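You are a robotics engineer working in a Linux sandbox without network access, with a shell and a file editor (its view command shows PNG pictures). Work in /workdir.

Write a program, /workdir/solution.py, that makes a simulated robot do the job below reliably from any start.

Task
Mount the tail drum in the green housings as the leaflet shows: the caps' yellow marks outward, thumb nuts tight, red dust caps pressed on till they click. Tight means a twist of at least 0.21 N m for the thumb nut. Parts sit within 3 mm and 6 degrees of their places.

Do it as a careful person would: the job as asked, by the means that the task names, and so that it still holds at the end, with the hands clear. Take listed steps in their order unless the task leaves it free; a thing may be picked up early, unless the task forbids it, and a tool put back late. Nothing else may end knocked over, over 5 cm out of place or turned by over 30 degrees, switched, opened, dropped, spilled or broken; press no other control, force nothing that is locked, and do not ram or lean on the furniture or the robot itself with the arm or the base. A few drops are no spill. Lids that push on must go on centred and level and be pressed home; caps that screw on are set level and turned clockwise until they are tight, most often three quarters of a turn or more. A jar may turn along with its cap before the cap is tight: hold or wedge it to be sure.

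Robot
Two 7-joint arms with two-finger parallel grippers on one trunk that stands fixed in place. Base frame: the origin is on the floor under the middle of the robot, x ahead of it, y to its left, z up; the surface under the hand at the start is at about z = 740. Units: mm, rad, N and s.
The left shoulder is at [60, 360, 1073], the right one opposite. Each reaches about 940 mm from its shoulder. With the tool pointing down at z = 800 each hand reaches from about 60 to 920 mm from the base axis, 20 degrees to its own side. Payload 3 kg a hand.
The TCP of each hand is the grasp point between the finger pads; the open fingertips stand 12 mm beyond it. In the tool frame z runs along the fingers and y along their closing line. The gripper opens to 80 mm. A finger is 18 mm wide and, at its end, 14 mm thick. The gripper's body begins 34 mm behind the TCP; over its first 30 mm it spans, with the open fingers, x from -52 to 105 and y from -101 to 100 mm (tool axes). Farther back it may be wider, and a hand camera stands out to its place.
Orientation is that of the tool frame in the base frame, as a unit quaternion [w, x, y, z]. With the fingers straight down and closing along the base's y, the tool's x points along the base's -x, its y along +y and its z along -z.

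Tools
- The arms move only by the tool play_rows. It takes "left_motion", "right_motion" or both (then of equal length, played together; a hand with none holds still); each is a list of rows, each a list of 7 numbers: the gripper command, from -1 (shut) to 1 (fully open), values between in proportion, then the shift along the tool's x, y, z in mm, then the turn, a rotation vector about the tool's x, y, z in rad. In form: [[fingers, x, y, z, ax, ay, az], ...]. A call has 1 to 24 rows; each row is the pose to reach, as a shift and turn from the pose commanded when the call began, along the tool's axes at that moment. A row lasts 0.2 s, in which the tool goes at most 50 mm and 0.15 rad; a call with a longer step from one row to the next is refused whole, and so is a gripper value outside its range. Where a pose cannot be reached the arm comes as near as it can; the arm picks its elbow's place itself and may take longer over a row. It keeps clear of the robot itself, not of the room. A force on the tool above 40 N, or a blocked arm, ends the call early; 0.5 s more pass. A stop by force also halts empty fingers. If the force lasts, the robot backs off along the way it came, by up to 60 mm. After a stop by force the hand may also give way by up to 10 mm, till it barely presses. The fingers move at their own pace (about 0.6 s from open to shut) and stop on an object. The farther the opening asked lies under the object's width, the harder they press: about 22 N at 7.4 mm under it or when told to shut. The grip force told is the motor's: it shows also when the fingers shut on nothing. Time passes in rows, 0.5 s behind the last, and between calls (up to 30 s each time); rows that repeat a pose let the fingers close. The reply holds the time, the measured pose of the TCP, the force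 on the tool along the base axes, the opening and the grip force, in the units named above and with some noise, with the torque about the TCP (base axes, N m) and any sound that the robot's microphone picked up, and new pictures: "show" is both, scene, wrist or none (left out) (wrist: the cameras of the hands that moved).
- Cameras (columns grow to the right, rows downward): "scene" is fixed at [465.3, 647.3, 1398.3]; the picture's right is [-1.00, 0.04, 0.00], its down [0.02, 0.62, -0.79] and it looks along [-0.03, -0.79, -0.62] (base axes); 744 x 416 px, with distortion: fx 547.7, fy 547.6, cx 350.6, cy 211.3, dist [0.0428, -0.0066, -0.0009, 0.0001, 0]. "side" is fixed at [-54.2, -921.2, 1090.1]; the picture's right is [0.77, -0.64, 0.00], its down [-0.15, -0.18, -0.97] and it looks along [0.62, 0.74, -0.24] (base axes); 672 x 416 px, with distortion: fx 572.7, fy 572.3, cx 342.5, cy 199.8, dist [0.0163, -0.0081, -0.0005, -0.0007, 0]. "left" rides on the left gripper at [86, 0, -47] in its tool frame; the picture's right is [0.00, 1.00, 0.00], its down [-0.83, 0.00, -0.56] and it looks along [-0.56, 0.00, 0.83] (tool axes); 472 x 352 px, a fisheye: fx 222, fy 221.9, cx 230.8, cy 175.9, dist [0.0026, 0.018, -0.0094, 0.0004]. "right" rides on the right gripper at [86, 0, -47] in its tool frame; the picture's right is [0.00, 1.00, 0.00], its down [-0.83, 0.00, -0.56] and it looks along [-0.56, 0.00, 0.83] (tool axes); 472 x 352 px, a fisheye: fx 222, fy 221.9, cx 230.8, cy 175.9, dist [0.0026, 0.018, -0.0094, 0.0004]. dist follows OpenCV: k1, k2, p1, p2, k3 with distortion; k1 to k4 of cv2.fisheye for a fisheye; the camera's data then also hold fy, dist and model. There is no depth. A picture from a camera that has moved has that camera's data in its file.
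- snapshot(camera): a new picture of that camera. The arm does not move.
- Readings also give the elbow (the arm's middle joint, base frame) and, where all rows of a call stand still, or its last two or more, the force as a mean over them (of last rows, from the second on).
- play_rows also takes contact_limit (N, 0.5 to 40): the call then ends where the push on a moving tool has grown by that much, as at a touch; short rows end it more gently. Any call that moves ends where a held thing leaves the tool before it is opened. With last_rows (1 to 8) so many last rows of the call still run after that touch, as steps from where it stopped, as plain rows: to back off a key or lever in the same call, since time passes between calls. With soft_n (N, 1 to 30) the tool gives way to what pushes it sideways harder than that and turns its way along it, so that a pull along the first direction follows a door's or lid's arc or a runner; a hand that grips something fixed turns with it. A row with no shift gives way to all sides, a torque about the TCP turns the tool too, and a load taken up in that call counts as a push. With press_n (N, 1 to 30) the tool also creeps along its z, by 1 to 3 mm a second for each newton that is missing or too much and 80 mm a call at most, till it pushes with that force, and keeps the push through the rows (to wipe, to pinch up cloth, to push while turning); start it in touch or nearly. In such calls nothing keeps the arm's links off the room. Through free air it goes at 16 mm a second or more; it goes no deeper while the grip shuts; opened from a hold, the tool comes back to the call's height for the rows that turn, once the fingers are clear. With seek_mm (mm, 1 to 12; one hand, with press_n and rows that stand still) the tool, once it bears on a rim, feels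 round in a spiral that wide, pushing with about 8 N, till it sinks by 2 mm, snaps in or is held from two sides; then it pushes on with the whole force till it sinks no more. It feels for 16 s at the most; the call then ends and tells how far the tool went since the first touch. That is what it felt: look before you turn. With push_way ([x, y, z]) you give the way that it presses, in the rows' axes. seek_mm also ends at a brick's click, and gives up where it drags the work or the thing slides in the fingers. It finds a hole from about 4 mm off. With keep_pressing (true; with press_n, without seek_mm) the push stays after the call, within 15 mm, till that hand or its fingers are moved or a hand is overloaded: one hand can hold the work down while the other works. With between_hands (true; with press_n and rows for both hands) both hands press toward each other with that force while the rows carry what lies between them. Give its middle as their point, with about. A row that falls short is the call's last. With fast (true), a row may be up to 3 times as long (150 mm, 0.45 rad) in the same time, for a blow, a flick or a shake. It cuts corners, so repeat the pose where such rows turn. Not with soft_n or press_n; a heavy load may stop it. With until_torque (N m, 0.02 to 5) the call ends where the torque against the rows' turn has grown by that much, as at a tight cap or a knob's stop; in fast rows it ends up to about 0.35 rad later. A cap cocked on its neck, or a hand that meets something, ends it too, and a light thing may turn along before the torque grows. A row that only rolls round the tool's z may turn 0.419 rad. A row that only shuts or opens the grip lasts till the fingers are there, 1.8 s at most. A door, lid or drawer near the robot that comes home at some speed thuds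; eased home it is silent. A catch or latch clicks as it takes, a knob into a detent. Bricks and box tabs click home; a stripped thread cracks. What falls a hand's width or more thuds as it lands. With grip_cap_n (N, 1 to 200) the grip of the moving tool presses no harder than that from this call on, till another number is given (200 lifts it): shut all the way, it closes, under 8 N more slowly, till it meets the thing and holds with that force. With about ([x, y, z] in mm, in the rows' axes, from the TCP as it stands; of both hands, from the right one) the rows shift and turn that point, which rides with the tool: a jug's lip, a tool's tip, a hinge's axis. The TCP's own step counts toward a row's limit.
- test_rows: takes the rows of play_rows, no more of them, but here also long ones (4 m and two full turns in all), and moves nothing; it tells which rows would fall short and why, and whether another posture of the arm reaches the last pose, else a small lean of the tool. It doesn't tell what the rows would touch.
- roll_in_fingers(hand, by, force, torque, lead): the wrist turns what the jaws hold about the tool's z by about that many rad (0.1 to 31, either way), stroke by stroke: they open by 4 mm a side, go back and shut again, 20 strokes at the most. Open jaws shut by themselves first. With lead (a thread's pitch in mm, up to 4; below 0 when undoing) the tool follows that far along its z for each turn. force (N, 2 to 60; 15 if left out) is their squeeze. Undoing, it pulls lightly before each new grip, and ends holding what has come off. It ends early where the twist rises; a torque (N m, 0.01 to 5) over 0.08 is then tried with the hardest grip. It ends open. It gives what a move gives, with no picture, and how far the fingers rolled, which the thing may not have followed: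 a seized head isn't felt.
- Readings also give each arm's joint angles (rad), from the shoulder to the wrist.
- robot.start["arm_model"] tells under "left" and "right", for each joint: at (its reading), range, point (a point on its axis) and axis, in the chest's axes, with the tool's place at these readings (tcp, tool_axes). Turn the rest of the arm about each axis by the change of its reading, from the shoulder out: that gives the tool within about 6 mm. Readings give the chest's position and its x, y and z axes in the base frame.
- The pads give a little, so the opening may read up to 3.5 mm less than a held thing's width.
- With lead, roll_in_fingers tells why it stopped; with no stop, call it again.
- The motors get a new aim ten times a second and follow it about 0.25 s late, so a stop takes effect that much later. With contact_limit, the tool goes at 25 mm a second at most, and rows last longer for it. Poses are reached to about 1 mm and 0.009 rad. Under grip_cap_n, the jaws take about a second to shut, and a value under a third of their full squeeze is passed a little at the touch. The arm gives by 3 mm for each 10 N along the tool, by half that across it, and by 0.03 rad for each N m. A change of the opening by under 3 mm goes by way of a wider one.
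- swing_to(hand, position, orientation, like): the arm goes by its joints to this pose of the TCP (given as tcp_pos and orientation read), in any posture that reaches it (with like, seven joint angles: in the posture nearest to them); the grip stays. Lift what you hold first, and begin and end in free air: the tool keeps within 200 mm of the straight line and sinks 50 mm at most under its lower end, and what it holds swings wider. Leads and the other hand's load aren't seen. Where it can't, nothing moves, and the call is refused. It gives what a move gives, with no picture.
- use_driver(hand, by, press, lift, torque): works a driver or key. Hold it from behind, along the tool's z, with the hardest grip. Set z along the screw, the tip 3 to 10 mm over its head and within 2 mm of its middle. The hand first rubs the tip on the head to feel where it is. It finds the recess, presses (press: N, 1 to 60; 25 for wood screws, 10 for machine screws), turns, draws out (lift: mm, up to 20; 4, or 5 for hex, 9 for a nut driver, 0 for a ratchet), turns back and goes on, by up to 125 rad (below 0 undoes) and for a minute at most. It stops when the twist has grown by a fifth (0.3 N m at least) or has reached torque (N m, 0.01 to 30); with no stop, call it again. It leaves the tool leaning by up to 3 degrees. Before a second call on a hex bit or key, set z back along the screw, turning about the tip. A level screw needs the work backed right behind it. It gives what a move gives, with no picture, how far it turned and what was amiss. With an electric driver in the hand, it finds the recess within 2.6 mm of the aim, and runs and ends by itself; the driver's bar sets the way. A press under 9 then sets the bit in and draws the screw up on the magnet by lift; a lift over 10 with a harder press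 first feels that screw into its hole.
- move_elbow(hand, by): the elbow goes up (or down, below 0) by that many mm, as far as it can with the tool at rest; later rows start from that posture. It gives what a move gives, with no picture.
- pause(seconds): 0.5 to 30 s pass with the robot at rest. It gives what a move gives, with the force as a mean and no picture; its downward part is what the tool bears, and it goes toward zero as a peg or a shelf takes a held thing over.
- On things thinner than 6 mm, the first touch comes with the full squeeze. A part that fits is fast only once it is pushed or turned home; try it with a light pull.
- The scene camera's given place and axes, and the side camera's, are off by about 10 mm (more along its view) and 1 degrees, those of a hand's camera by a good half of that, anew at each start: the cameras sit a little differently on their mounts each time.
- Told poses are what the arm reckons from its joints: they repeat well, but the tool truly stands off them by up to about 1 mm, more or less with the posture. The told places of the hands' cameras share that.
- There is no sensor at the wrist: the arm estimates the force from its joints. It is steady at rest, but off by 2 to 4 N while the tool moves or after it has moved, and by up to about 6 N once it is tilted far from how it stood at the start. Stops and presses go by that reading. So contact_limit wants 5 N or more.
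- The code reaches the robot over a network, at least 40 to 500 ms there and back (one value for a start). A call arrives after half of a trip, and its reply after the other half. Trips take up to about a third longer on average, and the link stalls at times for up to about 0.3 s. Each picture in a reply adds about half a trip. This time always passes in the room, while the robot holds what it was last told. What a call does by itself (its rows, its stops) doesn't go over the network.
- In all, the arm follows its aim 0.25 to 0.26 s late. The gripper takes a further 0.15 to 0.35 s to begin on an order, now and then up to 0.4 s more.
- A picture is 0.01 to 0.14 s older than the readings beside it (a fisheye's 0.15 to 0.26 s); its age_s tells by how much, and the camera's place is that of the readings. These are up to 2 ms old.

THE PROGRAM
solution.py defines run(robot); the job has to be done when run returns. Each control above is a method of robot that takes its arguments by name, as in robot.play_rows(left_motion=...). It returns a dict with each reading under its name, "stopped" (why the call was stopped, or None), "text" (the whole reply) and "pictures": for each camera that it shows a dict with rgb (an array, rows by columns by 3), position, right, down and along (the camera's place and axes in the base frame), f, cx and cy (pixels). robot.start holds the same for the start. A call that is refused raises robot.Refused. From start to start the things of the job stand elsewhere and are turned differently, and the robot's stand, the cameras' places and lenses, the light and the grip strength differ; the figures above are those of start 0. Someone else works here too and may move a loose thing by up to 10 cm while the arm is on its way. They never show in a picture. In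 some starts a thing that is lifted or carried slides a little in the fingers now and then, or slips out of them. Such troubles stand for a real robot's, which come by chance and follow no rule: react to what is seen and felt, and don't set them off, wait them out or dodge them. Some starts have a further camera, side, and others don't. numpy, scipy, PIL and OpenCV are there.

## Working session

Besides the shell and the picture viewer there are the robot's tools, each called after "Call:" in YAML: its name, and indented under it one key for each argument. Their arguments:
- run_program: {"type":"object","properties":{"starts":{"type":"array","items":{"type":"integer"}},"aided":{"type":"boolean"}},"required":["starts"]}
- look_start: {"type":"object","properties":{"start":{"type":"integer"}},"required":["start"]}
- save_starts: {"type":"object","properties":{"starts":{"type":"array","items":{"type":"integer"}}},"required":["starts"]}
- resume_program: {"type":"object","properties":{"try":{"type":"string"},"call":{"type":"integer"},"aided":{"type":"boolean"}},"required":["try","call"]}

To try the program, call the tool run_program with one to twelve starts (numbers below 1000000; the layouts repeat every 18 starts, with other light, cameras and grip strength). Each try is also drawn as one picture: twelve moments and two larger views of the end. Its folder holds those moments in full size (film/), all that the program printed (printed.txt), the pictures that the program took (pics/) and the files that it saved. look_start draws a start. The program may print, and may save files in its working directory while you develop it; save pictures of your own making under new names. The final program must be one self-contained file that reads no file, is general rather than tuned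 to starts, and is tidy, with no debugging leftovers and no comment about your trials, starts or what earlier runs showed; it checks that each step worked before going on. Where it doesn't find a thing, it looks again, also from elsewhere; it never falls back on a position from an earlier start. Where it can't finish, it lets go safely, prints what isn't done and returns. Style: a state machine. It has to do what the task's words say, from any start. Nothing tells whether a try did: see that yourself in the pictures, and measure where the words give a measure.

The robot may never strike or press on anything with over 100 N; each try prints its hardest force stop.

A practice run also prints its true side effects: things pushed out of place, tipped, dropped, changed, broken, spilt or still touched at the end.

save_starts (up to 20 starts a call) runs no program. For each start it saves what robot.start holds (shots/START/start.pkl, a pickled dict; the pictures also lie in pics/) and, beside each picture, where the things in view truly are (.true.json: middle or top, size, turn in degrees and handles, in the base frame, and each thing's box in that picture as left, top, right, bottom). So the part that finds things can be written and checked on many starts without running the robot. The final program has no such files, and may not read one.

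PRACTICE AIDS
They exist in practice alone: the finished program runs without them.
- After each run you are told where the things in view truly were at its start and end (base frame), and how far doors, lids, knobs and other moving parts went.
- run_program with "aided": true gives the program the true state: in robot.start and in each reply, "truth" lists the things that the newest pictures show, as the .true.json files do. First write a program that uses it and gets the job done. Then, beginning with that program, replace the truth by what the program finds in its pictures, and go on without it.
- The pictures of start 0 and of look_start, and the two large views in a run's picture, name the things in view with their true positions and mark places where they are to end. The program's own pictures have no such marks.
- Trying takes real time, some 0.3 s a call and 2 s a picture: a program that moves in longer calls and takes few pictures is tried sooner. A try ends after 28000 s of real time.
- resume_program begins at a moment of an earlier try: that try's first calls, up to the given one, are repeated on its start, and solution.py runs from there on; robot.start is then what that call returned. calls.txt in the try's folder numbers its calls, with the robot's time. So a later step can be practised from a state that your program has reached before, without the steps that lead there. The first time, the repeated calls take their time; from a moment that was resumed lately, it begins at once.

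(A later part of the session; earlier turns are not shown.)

```bash
cd /workdir; cat src/f_arm.py src/k_job.py
```

```text
# ---------------------------------------------------------------- the arms

DOWN = np.diag([-1.0, 1.0, -1.0])
CRUISE = BENCH + 170        # height of the tool between places
HOVER = 70.0                # how far back from a grasp the hand looks at it
PLAY = 4.5                  # between an open finger and what it is to take
TOUCH = 7.0                 # the push that counts as a touch, in N
FULL_STRETCH, CRAMPED = 716.0, 178.0    # the limits of the way from the shoulder to the wrist
UPRIGHT_POSTURE = [0.0, -0.2, 0.0, 2.4, 0.0, 1.0, -0.5]
HAND_BODY = np.vstack([hand_shape(40.0).cloud[::23], CAMERA_BODY.cloud[::11], Shape().cylinder(50, -230, -110).cloud[::47]])


class Trouble(Exception):
    """A step did not work out."""


def down(yaw, pitch=0.0, roll=0.0):
    """A tool pointing down; with no yaw its camera is on the robot's side."""
    return turn(yaw * EZ) @ turn(pitch * EY) @ turn(roll * EX) @ DOWN


def between(start, goal, step=45.0, angle=0.14):
    """Poses on the straight way to the goal, one for each row."""
    shift, spin = goal.p - start.p, rotvec_of(goal.R @ start.R.T)
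    count = int(max(norm(shift) / step, norm(spin) / angle)) + 1
    return [start.nudged(np.concatenate([shift, spin]) * k / count) for k in range(1, count + 1)]


class Link:
    """The line to the robot, and its latest reply."""

    def __init__(self, robot):
        self.robot, self.reply, self.sounds = robot, robot.start, ""
        self.arms, self.leaflet = [Arm(self, side) for side in HANDS], None

    @property
    def snapped(self):
        return "snap" in self.sounds or "click" in self.sounds

    def ask(self, control, **arguments):
        try:
            return getattr(self.robot, control)(**arguments)
        except self.robot.Refused as refusal:
            raise Trouble(f"the robot refused a call: {refusal}") from None

    def call(self, control, **arguments):
        self.reply = self.ask(control, **arguments)
        self.sounds += " ".join(line for line in self.reply["text"].splitlines() if line.startswith("heard"))
        return self.reply

    def play(self, paths, look=False, **options):
        """Takes each arm through its poses, together; gives the arms' views at the end if asked."""
        count = max(map(len, paths.values())) + 2 * look
        paths = {arm: path + path[-1:] * (count - len(path)) for arm, path in paths.items()}
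        origins = {arm: arm.pose for arm in paths}
        for first in range(0, count, 24):
            motions = {f"{arm.side}_motion": arm.rows(origins[arm], path[first:first + 24])
                       for arm, path in paths.items()}
            show = {"show": "wrist"} if look and first + 24 >= count else {}
            self.call("play_rows", **motions, **show, **options)
            for arm in self.arms:
                arm.mind_load()
            if self.reply["stopped"] and not options:
                raise Trouble(f"a move was {self.reply['stopped']}")
            if self.reply["stopped"]:
                break
            origins = {arm: path[first:first + 24][-1] for arm, path in paths.items()}
        return [arm.look() for arm in paths] if look else None


class Arm:
    """One arm with its gripper and camera."""

    def __init__(self, link, side):
        self.link, self.side = link, side
        self.sign = 1 if side == "left" else -1
        chest = Pose(link.reply["chest position"], np.array(link.reply["chest axes"]).T)
        self.shoulder = chest([60, 360 * self.sign, 0])
        self.home = Pose([380, 450 * self.sign, BENCH + 270], down(-20 * DEG * self.sign))
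        self.grip, self.held, self.held_width, self.ready_to_mount = 1.0, None, 0.0, False
        self.mounts, self.camera_error = [], Pose()
        self.sighting = None, None

    def reading(self, name):
        return self.link.reply[f"{self.side}_{name}"]

    @property
    def told(self):
        return Pose(self.reading("tcp_pos"), Rotation.from_quat(np.roll(self.reading("orientation"), -1)).as_matrix())

    @property
    def pose(self):
        """The tool's pose; a picture's camera pose tells it more steadily than the joints do."""
        reply, view = self.sighting
        return view.tool if reply is self.link.reply else self.told

    @property
    def width(self):
        return self.reading("gripper_width")

    @property
    def mount(self):
        """The camera's told pose in the tool's axes."""
        turns = Rotation.from_matrix([mount.R for mount in self.mounts])
        return Pose(np.mean([mount.p for mount in self.mounts], 0), turns.mean().as_matrix())

    def look(self):
        """The view from where the hand is now."""
        reply = self.link.reply
        if self.sighting[0] is not reply:
            pictures = reply.get("pictures") or {}
            if self.side not in pictures:
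                pictures = self.link.ask("snapshot", camera=self.side)["pictures"]
            view = View(pictures[self.side])
            if len(self.mounts) < 24:
                self.mounts.append(self.told.inv @ view.told)
            view.pose, view.tool = view.told @ self.camera_error, view.told @ self.mount.inv
            view.screens = [(hand_shape(self.width), view.tool)]
            if self.held:
                view.screens.append((self.held.shape, view.tool @ self.held.pose))
            self.sighting = reply, view
        return self.sighting[1]

    def rows(self, origin, poses):
        steps = [origin.inv @ pose for pose in poses]
        return [[float(x) for x in (self.grip, *step.p, *rotvec_of(step.R))] for step in steps]

    def spare_yaw(self, tool):
        """The tool's yaw, counted from the middle of the range that the wrist has at this place."""
        return wrap(heading(-tool.R[:, 0]) - heading(tool.p - self.shoulder) + self.sign * 45 * DEG)

    def wrist(self, tool):
        """Where the wrist must be for this tool pose, as seen from the shoulder."""
        flange = tool([0, 0, -207]) - self.shoulder
        return flange - 88 * unit(flange - flange @ tool.axis * tool.axis)

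    def stretch(self, tool):
        return norm(self.wrist(tool))

    def elbow_room(self, tool):
        return norm(self.wrist(tool)[:2])

    def reaches(self, tool):
        return self.stretch(tool) < FULL_STRETCH and self.elbow_room(tool) > CRAMPED and abs(self.spare_yaw(tool)) < 155 * DEG

    def strain(self, tool):
        """A cost for a grasp near an end of the arm's reach or its wrist's range, the other arm or the leaflet."""
        poses = [tool, tool @ Pose(-HOVER * EZ)]
        if not all(map(self.reaches, poses)):
            return np.inf
        from_other_shoulder = norm((self.wrist(tool) + 720 * self.sign * EY)[:2])
        return (3 * ramp(max(map(self.stretch, poses)), 670, FULL_STRETCH)
                + 3 * ramp(min(map(self.elbow_room, poses)), 220, CRAMPED) + (self.spare_yaw(tool) / 2) ** 2
                + 4 * ramp(-self.sign * poses[1].p[1], 180, 330) + 6 * ramp(from_other_shoulder, 260, 200)
                + max(0, 12 - self.leaflet_gap(poses)))

    def nearest(self, tool):
        """This tool pose, drawn toward the shoulder or away from it until it is within easy reach."""
        outward = 5 * unit((tool.p - self.shoulder) * [1, 1, 0])
        while self.stretch(tool) > FULL_STRETCH - 20:
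            tool = tool.shifted(-outward)
        while self.elbow_room(tool) < CRAMPED + 50:
            tool = tool.shifted(outward)
        return tool

    def way(self, start, goal, step=45.0):
        """Poses on a straight line to the goal, turning the way round that the wrist allows."""
        yaws = [heading(-tool.R[:, 0]) for tool in (start, goal)]
        wound = self.sign * (self.reading("joint angles")[6] + 45 * DEG)
        swing = (self.spare_yaw(goal) - wound - wrap(self.spare_yaw(start) - wound)
                 + wrap(heading(goal.p - self.shoulder) - heading(start.p - self.shoulder)))
        first, last = (turn(-yaw * EZ) @ tool.R for yaw, tool in zip(yaws, (start, goal)))
        lean = rotvec_of(last @ first.T)
        count = int(max(norm(goal.p - start.p) / step, (abs(swing) + norm(lean)) / 0.14)) + 1
        return [Pose(start.p + (goal.p - start.p) * share, turn((yaws[0] + swing * share) * EZ) @ turn(lean * share) @ first)
                for share in np.arange(1, count + 1) / count]

    def leaflet_gap(self, tools):
        """How near the hand comes to the leaflet in these poses."""
        leaflet = self.link.leaflet
        return min(LEAFLET.gap((leaflet.inv @ tool)(HAND_BODY)).min() for tool in tools) if leaflet else np.inf

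    def route(self, goal, height=CRUISE, step=45.0):
        """Poses that go up to a safe height, across and down to the goal; higher if the leaflet is in the way."""
        start = self.pose
        for top in height + np.array([0, 40, 80, 120]):
            rise, above = (tool.shifted(EZ * max(0, top - tool.p[2])) for tool in (start, goal))
            across = self.way(rise, above, step)
            if self.leaflet_gap(across) > min(20, self.leaflet_gap([rise, above]) - 3):
                break
        return between(start, rise, step) * int(top > start.p[2]) + across + between(above, goal, step) * int(top > goal.p[2])

    def can_go(self, path):
        """Whether the robot finds this way clear of its joints' ends and of itself."""
        rows = np.array(self.rows(self.pose, path[::-(len(path) // 24 + 1)][::-1]))
        for before, spin in zip(rows[:, 4:], rows[1:, 4:]):
            if norm(spin - before) > np.pi:
                spin -= 2 * np.pi * unit(spin)
        return "every row is in reach" in self.link.ask("test_rows", **{f"{self.side}_motion": rows.tolist()})["text"]

    def swing(self, goal, posture):
        """Goes to the goal by the joints and ends in about this posture, if the robot finds a way."""
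        orientation = np.roll(Rotation.from_matrix(goal.R).as_quat(), 1)
        with suppress(Trouble):
            self.link.call("swing_to", hand=self.side, position=goal.p.tolist(), orientation=orientation.tolist(),
                           like=[float(angle) for angle in posture])
        self.mind_load()

    def unwind(self):
        """Sets the elbow upright again, up in free air, once the first and third joints have crept round."""
        joints = self.reading("joint angles")
        if abs(joints[0] - joints[2]) > 1.1 and self.pose.axis[2] < -0.85 and not self.holds("drum"):
            self.rise(CRUISE + 50)
            self.swing(self.pose, [*UPRIGHT_POSTURE[:6], joints[6]])

    def plan(self, goal, height=CRUISE, step=45.0, onward=()):
        """A route that the arm can follow, if need be from a fresh posture at home, or None."""
        self.unwind()
        while True:
            for top in (height, height - 35):
                path = self.route(goal, top, step)
                if self.can_go(path + list(onward)):
                    return path
            if self.holds("drum") or self.pose.near(self.home, 5, 3):
                return None
            self.play(self.route(self.home, min(height, max(self.pose.p[2], height - 35))))
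            self.swing(self.home, UPRIGHT_POSTURE)
            if not self.pose.near(self.home, 5, 3):
                return None

    def play(self, path, look=False, **options):
        views = self.link.play({self: path}, look, **options)
        return views[0] if look else None

    def move(self, goal, step=45.0, look=False, **options):
        return self.play(between(self.pose, goal, step), look, **options)

    def travel(self, goal, height=CRUISE, look=False, step=45.0):
        view = self.play(self.plan(goal, height, step) or self.route(goal, height, step), look)
        if not self.pose.near(goal, 10, 6):
            raise Trouble(f"the {self.side} hand did not get to where it was sent")
        return view

    def rise(self, height=CRUISE):
        """Lifts the tool straight up out of the work."""
        if self.pose.p[2] < height - 5:
            self.move(self.pose.shifted((height - self.pose.p[2]) * EZ), step=25)

    def feel(self, goal, force=TOUCH, look=False, slack=3.0):
        """Moves slowly to the goal, but no farther than to a push of this force.

        The force is only estimated, so a stop well short of the goal counts when it comes twice at the same place.
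        """
        left = np.inf
        while True:
            view = self.move(goal, 5, look, contact_limit=force)
            was, left = left, norm(goal.p - self.pose.p)
            if not self.link.reply["stopped"] or left < slack or was - left < 1.5:
                return view
            self.move(self.pose.shifted(3 * unit(self.pose.p - goal.p)))

    def set_opening(self, opening):
        self.grip = float(np.clip(opening / 40 - 1, -1, 1))

    def fingers(self, opening, look=False):
        """Opens or shuts the fingers with the tool at rest."""
        self.set_opening(opening)
        return self.play([self.pose] * 2, look)

    def holds(self, kind):
        return bool(self.held) and self.held.kind == kind

    def take_up(self, part, to_mount):
        """Notes that the fingers hold this part; its pose is in the tool's axes."""
        self.held, self.held_width, self.ready_to_mount = part, self.width, to_mount

    def let_go(self, play=PLAY):
        self.held = None
        self.fingers(self.width + 1 + 2 * play)

    def mind_load(self):
        if self.held and self.width < self.held_width - 4:
            kind, self.held = self.held.kind, None
            with suppress(Trouble):
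                self.fingers(self.held_width + 2 * PLAY)
            raise Trouble(f"the {kind} slipped out of the fingers")

    def check_hold(self, view, screens=()):
        """The held part's pose in the tool's axes as this view shows it, allowing for a slide in the fingers.

        One picture tells little about depth, so a small part is taken to slide only toward the fingertips.
        """
        held, tool = self.held, view.tool
        view.screens = view.screens[:1]
        best = fit(held.shape, tool @ held.pose, [view], [0.4, 0.6, 0.4, 0.1, 0.5, 0.1], tool.R, screens, (3, 2, 1.5, 1.5))
        if best.support < 0.85 * held.merit:
            spread = [2.5 if max(SIZES[held.kind]) > 30 else 0.3, 0.6, 2.5, 0.1, 5, 0.1]
            guesses = [tool @ held.pose.nudged(np.array([0, 0, drop, 0, tilt * DEG, 0]))
                       for drop in (-3, 0, 3, 6, 9) for tilt in (0, -8, 8, -16, 16)]
            slid = max((fit(held.shape, guess, [view], spread, tool.R, screens) for guess in guesses),
                       key=lambda result: result.support)
            if slid.support > best.support + 0.1:
                best, held.pose = slid, tool.inv @ slid.pose
            held.merit = max(best.support, 0.5)
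        view.screens.append((held.shape, best.pose))
        return tool.inv @ best.pose


# ---------------------------------------------------------------- the job

SIDES = (1, -1)
NUTS = [Seat("nut", side, stud) for side in SIDES for stud in (-1, 1)]
TRIES_PER_STEP, TRIES_IN_ALL = 4, 20


class State(Enum):
    SURVEY = "finding the base and the parts"
    DRUM = "taking up the drum"
    SHAFT = "putting the shaft through the drum"
    RINGS = "putting on the spacers and bearings"
    SEAT = "setting the drum into the housings"
    DISCS = "fitting the end discs"
    CAPS = "fitting the caps"
    NUTS = "fitting and tightening the thumb nuts"
    DUST_CAPS = "pressing on the dust caps"
    INSPECT = "the last look at the work"
    RECOVER = "looking round again"
    FINISH = "letting go and clearing the hands"
    END = "nothing"


class Job:
    """The state machine: each state does one piece of work, checks it, and names the next state."""

    def __init__(self, robot):
        self.hands = Hands(robot)
        self.stack = Stack(self.hands)
        self.tight, self.inspected, self.troubles = set(), False, []
        self.states = {
            State.SURVEY: self.survey, State.DRUM: self.take_drum, State.SHAFT: self.insert_shaft,
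            State.RINGS: self.thread_ring, State.SEAT: self.seat_drum, State.DISCS: self.fit_disc,
            State.CAPS: self.fit_cap, State.NUTS: self.fit_nut, State.DUST_CAPS: self.fit_dust_cap,
            State.INSPECT: self.inspect, State.RECOVER: self.recover, State.FINISH: self.finish,
        }

    def run(self):
        state = State.SURVEY
        while state is not State.END:
            try:
                state = self.states[state]() or self.due()
            except Trouble as trouble:
                print(f"While {state.value}: {trouble}.")
                state = self.after_trouble(state)

    def after_trouble(self, state):
        self.troubles.append((self.due(), self.progress()))
        if state is State.FINISH:
            return State.END
        if self.troubles.count(self.troubles[-1]) > TRIES_PER_STEP or len(self.troubles) > TRIES_IN_ALL:
            return State.FINISH
        return State.RECOVER if self.hands.bench else State.SURVEY

    # ---- what is done and what is left

    def progress(self):
        bench = self.hands.bench
        return len(bench.mounted) + len(self.tight) if bench and bench.mounted else len(self.stack.rings)

    def empty_seats(self, kind):
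        return [Seat(kind, side) for side in SIDES if Seat(kind, side) not in self.hands.bench.mounted]

    def left_to_do(self):
        """The states whose work is not done, in the leaflet's order."""
        bench, stack = self.hands.bench, self.stack
        if bench is None:
            return [state for state in State if state not in (State.RECOVER, State.FINISH, State.END)]
        loose = Seat("shaft") not in bench.mounted
        open_work = {
            State.DRUM: loose and not stack.holder.holds("drum"),
            State.SHAFT: loose and stack.shaft is None,
            State.RINGS: loose and len(stack.rings) < 4,
            State.SEAT: Seat("drum") not in bench.mounted,
            State.DISCS: self.empty_seats("disc"),
            State.CAPS: self.empty_seats("cap"),
            State.NUTS: len(self.tight) < len(NUTS),
            State.DUST_CAPS: self.empty_seats("dust cap"),
            State.INSPECT: not self.inspected,
        }
        return [state for state, is_open in open_work.items() if is_open]

    def due(self):
        return (self.left_to_do() + [State.FINISH])[0]

    def still_loose(self):
        """How many parts of each kind should lie on the bench."""
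        used = [seat.kind for seat in self.hands.bench.mounted] + [arm.held.kind for arm in self.hands.arms if arm.held]
        if "shaft" not in used:
            used += [kind for kind, _ in self.stack.rings] + ["shaft"] * (self.stack.shaft is not None)
        return {kind: count - used.count(kind) for kind, count in COUNTS.items()}

    def arms_for(self, seat):
        """The arms that can work at this seat with ease, that of its own side first."""
        arms = sorted(self.hands.arms, key=lambda arm: -arm.sign * seat.side)
        tool = Pose(self.hands.bench.base(seat.pose.p) + 20 * EZ, DOWN)
        return arms[:1] + [arm for arm in arms[1:] if arm.stretch(tool) < FULL_STRETCH - 35]

    # ---- the states

    def survey(self):
        base = self.hands.locate_base()
        self.hands.calibrate(base)
        self.hands.bench = Bench(base)
        self.hands.look_round(self.hands.arms, COUNTS)

    def take_drum(self):
        hands, stack = self.hands, self.stack
        for kind in ("shaft", *RINGS):
            if len(hands.bench.lying(kind)) < self.still_loose()[kind]:
                raise Trouble(f"a {kind} is not in sight")
            for part in hands.bench.lying(kind):
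                hands.bring_near(part, stack.feeder, gone=hands.bench.lying("drum") + hands.bench.lying("shaft"))
        hands.fetch("drum", [stack.holder])
        stack.settle()
        stack.present()

    def insert_shaft(self):
        self.hands.fetch("shaft", [self.stack.feeder])
        self.stack.insert_shaft()

    def thread_ring(self):
        stack = self.stack
        kind, end = next(place for place in RING_ORDER if place not in stack.rings)
        stack.set_shaft()
        self.hands.fetch(kind, [stack.feeder], lambda part: end == FAR or not part.upright)
        stack.thread(end)

    def seat_drum(self):
        if self.stack.holder.holds("drum"):
            seat_drum(self.hands, self.stack)
        confirm_drum(self.hands, self.stack.holder)

    def fit_disc(self):
        """The first disc then backs its bearing while the second bearing is pushed in."""
        seat = self.empty_seats("disc")[0]
        arms = self.arms_for(seat)
        for arm in [arm for arm in arms if not arm.held][:1]:
            push_bearing(self.hands, arm, seat.side)
        mount_disc(self.hands, self.hands.fetch("disc", arms), seat)

    def fit_cap(self):
        seat = self.empty_seats("cap")[0]
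        mount_cap(self.hands, self.hands.fetch("cap", self.arms_for(seat)), seat)

    def fit_nut(self):
        seat = next(seat for seat in NUTS if seat not in self.tight)
        arm = self.arms_for(seat)[0]
        if seat not in self.hands.bench.mounted:
            arm = self.hands.fetch("nut", self.arms_for(seat))
            start_nut(self.hands, arm, seat)
        twist = tighten_nut(self.hands, arm, seat)
        cinch_nut(self.hands, arm, seat)
        if twist < TIGHT:
            print(f"The fingers slip on the {seat} at about {twist:.2f} N m; it is as tight as they can turn it.")
        self.tight.add(seat)

    def fit_dust_cap(self):
        seat = self.empty_seats("dust cap")[0]
        mount_dust_cap(self.hands, self.hands.fetch("dust cap", self.arms_for(seat)), seat)

    def inspect(self):
        """Looks over each housing; what is not on its seat becomes open work again."""
        mounted = self.hands.bench.mounted
        for side in SIDES:
            arm = self.arms_for(Seat("cap", side))[0]
            site = Site(self.hands, arm, Seat("cap", side).pose, [-side * np.pi / 2])
            arm.set_opening(80)
            for seat in [seat for seat in mounted if seat.side == side and seat.kind in ("nut", "dust cap")]:
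                mounted.remove(seat)
                self.tight.discard(seat)
                site.confirm(seat, 100, [1, 1, 2, 2, 2, 0.01])
                self.tight |= {seat} & set(NUTS)
        self.inspected = True

    def recover(self):
        """Lifts the hands clear and looks anew for the base and for the parts that are left."""
        hands, stack = self.hands, self.stack
        hands.stand_clear()
        if stack.holder.holds("drum"):
            wanted = {kind: count for kind, count in self.still_loose().items() if kind in ("shaft", *RINGS)}
            hands.look_round([stack.feeder], wanted, len(self.troubles))
        else:
            self.stack = Stack(hands)
            hands.look_round(hands.arms, self.still_loose(), len(self.troubles))

    def finish(self):
        left = self.left_to_do()
        print("Not done: " + "; ".join(state.value for state in left) + "." if left else "The tail drum is mounted.")
        self.hands.stand_clear()
        for arm in reversed(self.hands.arms):
            if arm.held:
                self.hands.put_down(arm, arm)
            arm.travel(arm.home)
        return State.END


def run(robot):
    Job(robot).run()
```

```bash
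cd /workdir; cat src/i_drum.py src/j_mount.py
```

```text
# ---------------------------------------------------------------- building the drum in the air

NEAR, FAR = -1, 1           # the ends of the shaft, as seen from the robot
SHAFT_END, DRUM_END, FINGER_SIDE = SIZES["shaft"][1], SIZES["drum"][1], 9.0
RING_ORDER = [(kind, end) for kind in RINGS for end in (NEAR, FAR)]
STICK_OUT = -8.0            # the shaft's middle while its near tip has to show beyond each ring
FLUSH = 0.8                 # the shaft's middle when its near tip is flush with the bearing
BEARINGS_APART = 146.0      # between their middles, so that they pass the housings' lips
STATION_POSTURE = [-0.2, 0.4, 0.6, 2.2, 1.75, 1.2, -1.05]
CHAMFERS = {"shaft": 2.0, "bearing": 0.8}
AIM_OFFSETS = ((0, 0), (-1.2, 0), (1.2, 0), (0, 1.2), (0, -1.2), (-2.4, 0), (2.4, 0))   # level and upright, try by try


def likeness(a, b):
    """1 for two equal pictures, 0 for two that have nothing in common."""
    return 1 - np.mean((a - b) ** 2) / (a.var() + b.var() + (a.mean() - b.mean()) ** 2 + 20)


class Stack:
    """The drum, held level in one hand, while the other hand feeds parts onto its axis from the opposite side.

    The shaft slides freely in the drum, so a ring that misses it pushes it along without any force being felt.
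    The holder's camera therefore watches the near end, and a ring is let go only if that end has stayed.
    """

    def __init__(self, hands):
        self.hands, (self.holder, self.feeder) = hands, hands.arms
        self.shaft = None               # where the shaft's middle is along the axis
        self.rings = {}                 # the same for each ring, by its kind and end
        self.mismatch = np.zeros(3)     # from where the holder reckons the drum to where the feeder does
        self.end_on, self.misses = False, 0

    def station(self):
        """The holder's pose between the arms; for a ring that is held flat it turns the far end toward the feeder."""
        sign = self.holder.sign
        R = down(-sign * 100 * DEG) if self.end_on else down(0, 0, -sign * np.pi / 2)
        return Pose(self.hands.meeting_point(), R)

    def settle(self):
        """Takes the bare drum to the station in a posture from which the holder can later go on without a swing."""
        place = self.station()
        self.holder.travel(Pose(place.p + 120 * self.holder.sign * EY, DOWN), step=30)
        self.holder.swing(place, STATION_POSTURE)

    def present(self):
        """Brings the drum to the station and gives its pose."""
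        holder, place = self.holder, self.station()
        if not holder.pose.near(place, 5, 3):
            holder.travel(place, place.p[2] - 10, look=True, step=30)
        return self.drum_pose(holder.look())

    def drum_pose(self, view):
        """The drum's pose in the holder's view, with its axis toward the far end."""
        def forward(held):
            return view.tool @ Pose.along(held.p, held.axis * np.sign(-held.axis[0]))
        return forward(self.holder.check_hold(view, self.pieces(forward(self.holder.held.pose), "drum")))

    def pieces(self, drum, but=None):
        """The shapes and poses of the drum and of all that is on it."""
        offsets = [("drum", 0.0), ("shaft", self.shaft)] + [(kind, at) for (kind, _), at in self.rings.items()]
        return [(SHAPES[kind], drum @ Pose(at * EZ)) for kind, at in offsets if at is not None and kind != but]

    def strip(self, radius, places):
        """The holder's picture of a cylinder round the axis, a row for each of these places along it."""
        view = self.holder.look()
        drum = self.drum_pose(view)
        arc = np.array([radius * level(heading(drum.inv(view.pose.p)) + angle) for angle in np.linspace(-55, 55, 25) * DEG])
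        return sample(view.opponent, view.project(drum(arc + places[:, None, None] * EZ)))

    def near_end_shift(self):
        """How far the chamfer of the outermost piece at the near end is off its place, or None if it is not seen."""
        kind = "bearing" if ("bearing", NEAR) in self.rings else "shaft"
        radius, half = SIZES[kind]
        shifts = np.arange(4.5, -5, -0.25)
        strip = self.strip(radius, self.rings.get(("bearing", NEAR), self.shaft) - half + CHAMFERS[kind] + shifts)
        change = np.linalg.norm(np.roll(strip, -1, 0) - np.roll(strip, 1, 0), axis=-1).mean(1) / (strip[..., 0].mean(1) + 40)
        edges = shifts[(change == ndimage.maximum_filter1d(change, 5)) & (change > 0.05) & (np.abs(shifts) < 3.1)]
        return edges[0] if len(edges) else None

    def near_tip(self, margin=0.0):
        """The brightness round the shaft's near tip; beyond a bearing it takes in the room that the tip would enter."""
        beyond = 3.5 if ("bearing", NEAR) in self.rings else -0.5
        places = self.shaft - SHAFT_END + np.arange(3.5 + margin, -beyond - margin - 0.1, -0.25)
        return self.strip(SIZES["shaft"][0], places)[..., 0]

    def tip_stayed(self, earlier):
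        now = self.near_tip(1.5)
        return max(likeness(before, now[k:k + len(before)]) for before in earlier for k in range(len(now) - len(before) + 1)) > 0.7

    def feeding_pose(self, held, drum, at):
        """The feeder's pose that has the held part on the axis, this far from the drum's middle."""
        entry = -np.sign(at) * drum.axis
        R = down(heading(drum.axis), 0, self.holder.sign * np.pi / 2)
        lead = R @ held.axis
        lead *= np.sign(held.axis[2] if abs(held.axis[2]) > 0.7 else lead @ entry)
        R = turn_between(lead, entry) @ R
        return Pose(drum(at * EZ) - R @ held.p, R)

    def meet(self, held, end):
        """Brings first the feeder and then the drum to the station; gives the drum's pose for the feeder."""
        self.end_on = abs(held.axis[2]) > 0.7
        place = self.station()
        gate = self.feeding_pose(held, Pose.along(place.p, -place.R[:, 0]), 60 * end) @ Pose(-170 * EZ)
        if not self.feeder.pose.near(gate, 220, 20):
            self.feeder.travel(gate, gate.p[2] - 10)
        return self.present().shifted(self.mismatch)

    def come_in(self, ready, drum, end):
        """Takes the feeder from beside the drum to a pose just beyond an end, the last of the way along the axis."""
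        outside = ready.shifted(8 * end * drum.axis)
        corner = outside @ Pose(-55 * EZ)
        self.feeder.play(between(self.feeder.pose, corner, 30) + between(corner, outside, 15) + [outside] * 2)
        self.feeder.move(ready, step=4, look=True)

    def withdraw(self, drum, end, length=10):
        """Takes the feeder off along the axis and then back."""
        clear = self.feeder.pose.shifted(end * length * drum.axis)
        self.feeder.play(between(self.feeder.pose, clear, 8) + between(clear, clear @ Pose(-80 * EZ), 30))

    def aim(self, drum, end, mouth):
        """Lines the held part up with the axis as the feeder's own camera sees it; gives the axis and the hold."""
        feeder, half = self.feeder, SIZES[self.feeder.held.kind][1]
        R = self.feeding_pose(feeder.held.pose, drum, end).R
        beside = drum(mouth * EZ) - 55 * R[:, 2]
        views = [feeder.move(Pose(beside + rise * EZ, R), step=30, look=True) for rise in (38, -38)]
        holds = [feeder.check_hold(view) for view in views]
        held = Pose((holds[0].p + holds[1].p) / 2 if norm(holds[0].p - holds[1].p) < 1 else holds[1].p, holds[1].R)
        holder = [(hand_shape(self.holder.width), self.holder.pose)]
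        seen = Fit(drum, 0.0, 0)
        for _ in range(2):
            seen = fit(SHAPES["drum"], seen.pose, views, [2.5, 2.5, 2.5, 0.2, 0.2, 0.01], drum.R,
                       self.pieces(seen.pose, "drum") + holder)
        if seen.support < 0.3:
            raise Trouble("the drum is not seen in the other hand")
        self.mismatch, axis = self.mismatch + seen.pose.p - drum.p, seen.pose
        if self.shaft is not None:
            along = Pose(self.shaft * EZ)
            axis = fit(SHAPES["shaft"], axis @ along, views, [0.7, 0.7, 0.7, 0.1, 0.1, 0.01], axis.R,
                       self.pieces(axis, "shaft") + holder, reaches=(3, 2, 1.5, 1.5)).pose @ along.inv
        axis = axis @ Pose([*AIM_OFFSETS[self.misses % len(AIM_OFFSETS)], 0])
        self.come_in(self.feeding_pose(held, axis, mouth + end * (half + 4)), axis, end)
        return axis, held

    def feed(self, held, axis, at, force=10.0):
        """Moves the held part along the axis to this place, or until it bears; gives where it got to."""
        self.feeder.feel(self.feeding_pose(held, axis, at), force, slack=4)
        return axis.inv((self.feeder.pose @ held).p)[2]

    def note_miss(self):
        self.misses += 1
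        if self.misses % len(AIM_OFFSETS) == 0:
            raise Trouble(f"the {self.feeder.held.kind} does not find its way in")

    def insert_shaft(self):
        """Tries to feed the shaft into the drum as far as the fingers allow, and lets it go there."""
        axis, held = self.aim(self.meet(self.feeder.held.pose, NEAR), NEAR, -DRUM_END)
        reached = self.feed(held, axis, -(DRUM_END + FINGER_SIDE + 5))
        if reached < -SHAFT_END:
            self.withdraw(axis, NEAR, max(reached + DRUM_END + SHAFT_END, 0) + 8)
            self.note_miss()
            return
        self.shaft, self.misses = reached, 0
        self.feeder.let_go()
        self.withdraw(axis, NEAR)

    def set_shaft(self):
        """Pushes the shaft to its place for the next ring, and looks that it is there."""
        flush = ("bearing", NEAR) in self.rings
        wanted = FLUSH if flush else STICK_OUT
        for doubt in (-20, 20, -20, 20, 0):
            if abs(self.shaft - wanted) > 2:
                self.push_shaft(wanted)
            shift = self.near_end_shift()
            if shift is None:
                self.shaft += doubt
            elif flush:
                self.rings["bearing", NEAR] += shift
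                return
            else:
                self.shaft += shift
                if abs(self.shaft - wanted) <= 2:
                    return
        raise Trouble("the shaft's end is not seen where it should be")

    def push_shaft(self, wanted):
        """Pushes the shaft along with the edge of a fingertip; a bearing at its near end comes to lie flush."""
        if self.feeder.held and self.feeder.held.upright:
            self.hands.put_down(self.feeder, self.feeder)
        end = np.sign(self.shaft - wanted)
        edge = Pose.along([end * FINGER_SIDE, self.feeder.width / 2 + 9, 11], end * EX + 0.14 * EZ)
        drum = self.meet(edge, end)
        self.come_in(self.feeding_pose(edge, drum, self.shaft + end * (SHAFT_END + 6)), drum, end)
        self.feed(edge, drum, wanted + end * (SHAFT_END - 1.5 * (wanted == FLUSH)), 10)
        self.withdraw(drum, end)
        self.shaft = wanted
        if ("bearing", NEAR) in self.rings:
            self.rings["bearing", NEAR] = wanted - SHAFT_END + SIZES["bearing"][1]

    def thread(self, end):
        """Tries to thread the ring that the feeder holds onto this end, and lets it go if it has passed."""
        kind, tip = self.feeder.held.kind, self.shaft + end * SHAFT_END
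        half = SIZES[kind][1]
        if kind == "spacer":
            at = end * (DRUM_END + half + 0.5)
        else:
            at = tip + half + 5 if end == NEAR else self.rings["bearing", NEAR] + BEARINGS_APART
        drum = self.meet(self.feeder.held.pose, end)
        earlier = [self.near_tip()]
        axis, held = self.aim(drum, end, tip)
        earlier.append(self.near_tip())
        reached = self.feed(held, axis, at)
        depth = end * (tip - reached) + half
        if depth < half + 1 or not self.tip_stayed(earlier):
            self.withdraw(axis, end, depth + 6)
            self.shaft -= end * max(depth, 3)
            self.note_miss()
            return
        self.misses = 0
        self.feeder.let_go()
        self.withdraw(axis, end)
        self.rings[kind, end] = reached


# ---------------------------------------------------------------- work on the base

ALONG_AXIS = Pose.along((0, 0, 0), EY).R
SEAT_Y = {"drum": 0.0, "shaft": 0.0, "spacer": 51.0, "bearing": 71.0, "disc": GROOVE_Y}
QUARTERS = np.arange(4) * np.pi / 2
NUT_PITCH, NUT_OPENING = 1.25, 2 * (SIZES["nut"][0] + PLAY)
STROKE = [0.38, 0.72, *np.linspace(0.8, 0.9, 10)]   # it runs out gently, since a swing back would undo the nut
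SPINNING_GRIP, DEEP_GRIP = 13.0, 7.5    # the TCP's heights over a nut that is being turned
THREAD_START = 7.7                      # a nut's height over its seat when it first meets the thread
TIGHT = 0.21                            # N m


@dataclass(frozen=True)
class Seat:
    """A part's place on the base; side is 1 for the left housing, stud is 1 for the far stud."""
    kind: str
    side: int = 0
    stud: int = 0

    def __str__(self):
        return " ".join(filter(None, [("", "left", "right")[self.side], ("", "far", "near")[self.stud], self.kind]))

    @property
    def pose(self):
        """In the base's axes."""
        if self.kind == "cap":
            return Pose([0, self.side * HOUSING_Y, 0], turn((self.side < 0) * np.pi * EZ))
        if self.kind == "nut":
            return Pose([self.stud * STUD_X, self.side * HOUSING_Y, FLANGE + SIZES["nut"][1]])
        if self.kind == "dust cap":
            return Pose([0, self.side * HOUSING_Y, NIPPLE_TOP - 2.3])
        return Pose([0, self.side * SEAT_Y[self.kind], 0], ALONG_AXIS)


class Site:
    """One arm's work at one place on the base, guided by the base as that arm's camera sees it."""

    def __init__(self, hands, arm, place, yaws):
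        self.bench, self.arm, self.place = hands.bench, arm, place
        self.views, self.held = [], arm.held and arm.held.pose
        self.bench.level_base()
        tools = [Pose(self.target.p + 30 * EZ, self.bench.base.R @ down(yaw)) for yaw in yaws]
        self.R = min(tools, key=arm.strain).R
        hands.make_way(arm, self.target.p)

    @property
    def target(self):
        return self.bench.base @ self.place

    def tool(self, height):
        """The tool's pose that has the held part, or else the TCP, this far over the place."""
        target = self.target.shifted(height * EZ)
        if not self.arm.held:
            return Pose(target.p, self.R)
        if self.arm.held.kind == "cap":
            return target @ self.held.inv
        axis = self.R @ self.held.axis
        R = turn_between(axis * np.sign(axis @ target.axis), target.axis) @ self.R
        return Pose(target.p - R @ self.held.p, R)

    def look_at(self, height, carried=lambda view: []):
        """Goes to this height over the place, and renews the base's pose and the held part's."""
        arm, bench, goal = self.arm, self.bench, self.tool(height)
        near = arm.pose.near(goal.shifted((arm.pose.p - goal.p)[2] * EZ), 20, 12)
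        view = arm.move(goal, step=20, look=True) if near else arm.travel(goal, look=True, step=35)
        if arm.held:
            self.held = arm.check_hold(view, carried(view))
        view.screens += carried(view)
        self.views = self.views[-1:] + [view]
        for views, reaches in ((self.views, (5, 4, 3, 2, 1.5, 1.5)), ([view], (14, 11, 8, 6, 4, 3, 2, 1.5))):
            seen = fit(BASE, bench.base, views, [reaches[0] / 2] * 2 + [1.5, 0.3, 0.3, reaches[0] / 8],
                       screens=bench.on_seats(), reaches=reaches)
            if seen.support > 0.38:
                bench.base, self.views = seen.pose, views
                return
        raise Trouble("the base is not seen where it was")

    def line_up(self, height):
        """Settles exactly over the place at this height."""
        for _ in range(3):
            goal = self.tool(height)
            if norm((self.arm.pose.p - goal.p)[:2]) < 0.3:
                break
            self.arm.move(goal, step=10)

    def height(self):
        """How far the held part is over its place."""
        return ((self.arm.pose @ self.held).p - self.target.p)[2]

    def lower(self, enough, force=10.0, deepest=-3.0):
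        """Lowers the held part until it bears, and feels round for the way in if that is too high."""
        arm = self.arm
        arm.feel(self.tool(deepest), force, slack=enough - deepest)
        if self.height() > enough:
            arm.play([arm.pose] * 2, press_n=force, seek_mm=3)
        if self.height() > enough:
            stuck = self.height()
            self.leave()
            raise Trouble(f"the {arm.held.kind} stopped {stuck:.0f} mm over its seat")

    def leave(self):
        self.arm.move(self.arm.pose.shifted(60 * EZ), step=15)

    def find(self, seat, spread, shift=(0, 0, 0)):
        """How far a part is off its seat in the latest view, along the base's axes; None if it is not there."""
        base = self.bench.base
        seen = fit(SHAPES[seat.kind], base @ seat.pose.shifted(shift), self.views[-1:], spread, base.R,
                   self.bench.on_seats(but=seat) + [(BASE, base)])
        return base.inv(seen.pose.p) - seat.pose.p if seen.support > (0.28 if seat.kind == "drum" else 0.4) else None

    def confirm(self, seat, height, spread, within=3.0):
        """Looks whether a part sits on its seat, and notes it as mounted."""
        for extra in (0, 25, -12):
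            self.look_at(height + extra)
            off = self.find(seat, spread)
            if off is not None and norm(off) < within:
                self.bench.mounted.add(seat)
                return
        raise Trouble(f"the {seat} is not seen on its seat")


def seat_drum(hands, stack):
    """Lowers the drum with its bearings into the housings."""
    arm = stack.holder
    stack.feeder.travel(stack.feeder.home, arm.pose.p[2] - 10)
    between_lips = (stack.rings["bearing", NEAR] + stack.rings["bearing", FAR]) / 2
    site = Site(hands, arm, Seat("drum").pose.shifted(arm.sign * between_lips * EY), [-arm.sign * np.pi / 2])
    arm.travel(site.tool(150), arm.pose.p[2], step=30)
    for height in (80, 28):
        site.look_at(height, lambda view: stack.pieces(stack.drum_pose(view), "drum"))
    site.line_up(25)
    site.lower(2.5)
    arm.let_go()
    site.leave()
    hands.bench.mounted |= {Seat("shaft")} | {Seat(kind, side) for kind in RINGS for side in (-1, 1)}


def confirm_drum(hands, arm):
    site = Site(hands, arm, Seat("drum").pose, [-arm.sign * np.pi / 2])
    site.confirm(Seat("drum"), 70, [0.5, 3, 2, 1, 0.01, 1], within=6)


def push_bearing(hands, arm, side):
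    """Pushes a bearing, and the shaft's end with it, in against the housing's lip to clear the groove."""
    seat = Seat("bearing", side)
    site = Site(hands, arm, Pose([0, side * (SHAFT_END + FINGER_SIDE), 7.5]), [-side * np.pi / 2, side * np.pi / 2][:1 + (arm.sign != side)])
    arm.set_opening(0)
    site.look_at(55)
    for force, within in ((12, 1.0), (14, 1.8), (18, 2.5)):
        outward = side * hands.bench.base.R[:, 1]
        beside = 14 * outward
        arm.move(site.tool(30).shifted(beside), step=15)
        arm.feel(site.tool(0).shifted(beside))
        arm.feel(site.tool(0).shifted(-2 * outward), force, slack=5)
        arm.move(arm.pose.shifted(5 * outward))
        site.look_at(55)
        off = site.find(seat, [0.3, 3, 0.3, 0.3, 0.3, 0.3], shift=side * EY)
        if off is not None and side * off[1] < within:
            return
    raise Trouble(f"the {seat} does not go in against its lip")


def mount_disc(hands, arm, seat):
    """Sets the disc into its groove until the fingers meet the bearing, and lets it settle."""
    site = Site(hands, arm, seat.pose, [0, np.pi])
    for height in (85, 48):
        site.look_at(height)
    site.line_up(46)
    site.lower(10, TOUCH, deepest=2)
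    arm.let_go(2.5)
    site.leave()
    site.confirm(seat, 70, [1, 1, 3, 2, 0.01, 2])


def mount_cap(hands, arm, seat):
    """Lowers the cap over both studs, its yellow marks outward."""
    site = Site(hands, arm, seat.pose, [0, np.pi])
    for height in (85, STUD_TOP + 7):
        site.look_at(height)
    site.line_up(STUD_TOP + 4)
    site.lower(2.5)
    arm.let_go(3)
    site.leave()
    site.confirm(seat, 90, [1, 1, 2, 2, 2, 2])
    if marks_outward(site.target, site.views[-1:]).R[:, 1] @ site.target.R[:, 1] < 0:
        hands.bench.mounted.remove(seat)
        raise Trouble(f"the marks of the {seat} face inward")


def start_nut(hands, arm, seat):
    """Sets the nut on its stud, down to where the thread begins."""
    site = Site(hands, arm, seat.pose, QUARTERS)
    for height in (65, 23):
        site.look_at(height)
    site.line_up(19)
    site.lower(THREAD_START + 3, 8)
    arm.let_go()
    hands.bench.mounted.add(seat)


def tighten_nut(hands, arm, seat):
    """Spins a nut down its stud until it is seen on its seat and the wrist feels the twist; gives that twist.

    The fingers begin across their former grip, which squares a nut that has tipped between them.
    """
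    bench = hands.bench
    across = heading(bench.base.R.T @ arm.pose.R[:, 1])
    site = Site(hands, arm, seat.pose, [across, across + np.pi])
    arm.set_opening(42)
    site.look_at(THREAD_START + SPINNING_GRIP + 12)

    def nut_offset(expected):
        site.views = [arm.look()]
        found = [site.find(seat, [1, 1, 2.5, 2, 2, 0.01], shift=height * EZ) for height in (THREAD_START, 3.5, 0)]
        return np.median([off for off in found if off is not None] or [expected * EZ], 0)

    def reach_round(off):
        centre = bench.base(seat.pose.p + off * [1, 1, 0]) + (SPINNING_GRIP + np.clip(off[2], 0, 4)) * EZ
        arm.feel(Pose(centre, down(heading(-arm.pose.R[:, 0]))))

    off = nut_offset(THREAD_START)
    reach_round(off)
    arm.fingers(0)
    if arm.width < SIZES["nut"][0] + 6:
        bench.mounted.remove(seat)
        arm.fingers(42)
        raise Trouble(f"the {seat} is not on its stud")
    for twist in [TIGHT + 0.01] * 5 + [TIGHT] * 2 + [0.85 * TIGHT, 0.7 * TIGHT]:
        by = min(31, 2 * np.pi * max(off[2], 0) / NUT_PITCH + 4)
        reply = hands.link.call("roll_in_fingers", hand=arm.side, by=float(by), force=60, torque=twist, lead=NUT_PITCH)
        arm.set_opening(NUT_OPENING)
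        off = nut_offset(max(off[2] - 3.3, 0))
        if "torque asked" in (reply["stopped"] or "") and off[2] < 2:
            site.leave()
            return twist
        reach_round(off)
    site.leave()
    raise Trouble(f"the {seat} does not come tight")


def cinch_nut(hands, arm, seat):
    """Turns a tight nut on as far as the pads can, for a margin.

    They bear the most in a quick turn with the nut deep between them, where the cap leaves room only for short strokes.
    """
    site = Site(hands, arm, seat.pose, [0, np.pi])
    arm.set_opening(NUT_OPENING)
    site.look_at(35)
    start = site.tool(DEEP_GRIP) @ Pose(R=turn(-STROKE[-1] / 2 * EZ))
    for _ in range(8):
        arm.move(Pose(arm.pose.p, start.R))
        arm.feel(start)
        arm.fingers(0)
        if abs(arm.width - 2 * SIZES["nut"][0]) > 3:
            arm.fingers(NUT_OPENING)
            raise Trouble(f"the fingers do not close round the {seat}")
        arm.play([arm.pose @ Pose(R=turn(angle * EZ)) for angle in STROKE])
        arm.fingers(NUT_OPENING)
    site.leave()


def mount_dust_cap(hands, arm, seat):
    """Presses the dust cap onto the nipple until it snaps."""
    site = Site(hands, arm, seat.pose, QUARTERS)
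    for height in (60, 20):
        site.look_at(height)
    site.line_up(15)
    hands.link.sounds = ""
    site.lower(4, 12)
    if not hands.link.snapped:
        arm.feel(site.tool(-8), 20, slack=10)
    if not hands.link.snapped and site.height() > 1:
        site.leave()
        raise Trouble(f"the {seat} did not click")
    arm.let_go()
    site.leave()
    site.confirm(seat, 40, [1, 1, 3, 2, 2, 0.01])
```

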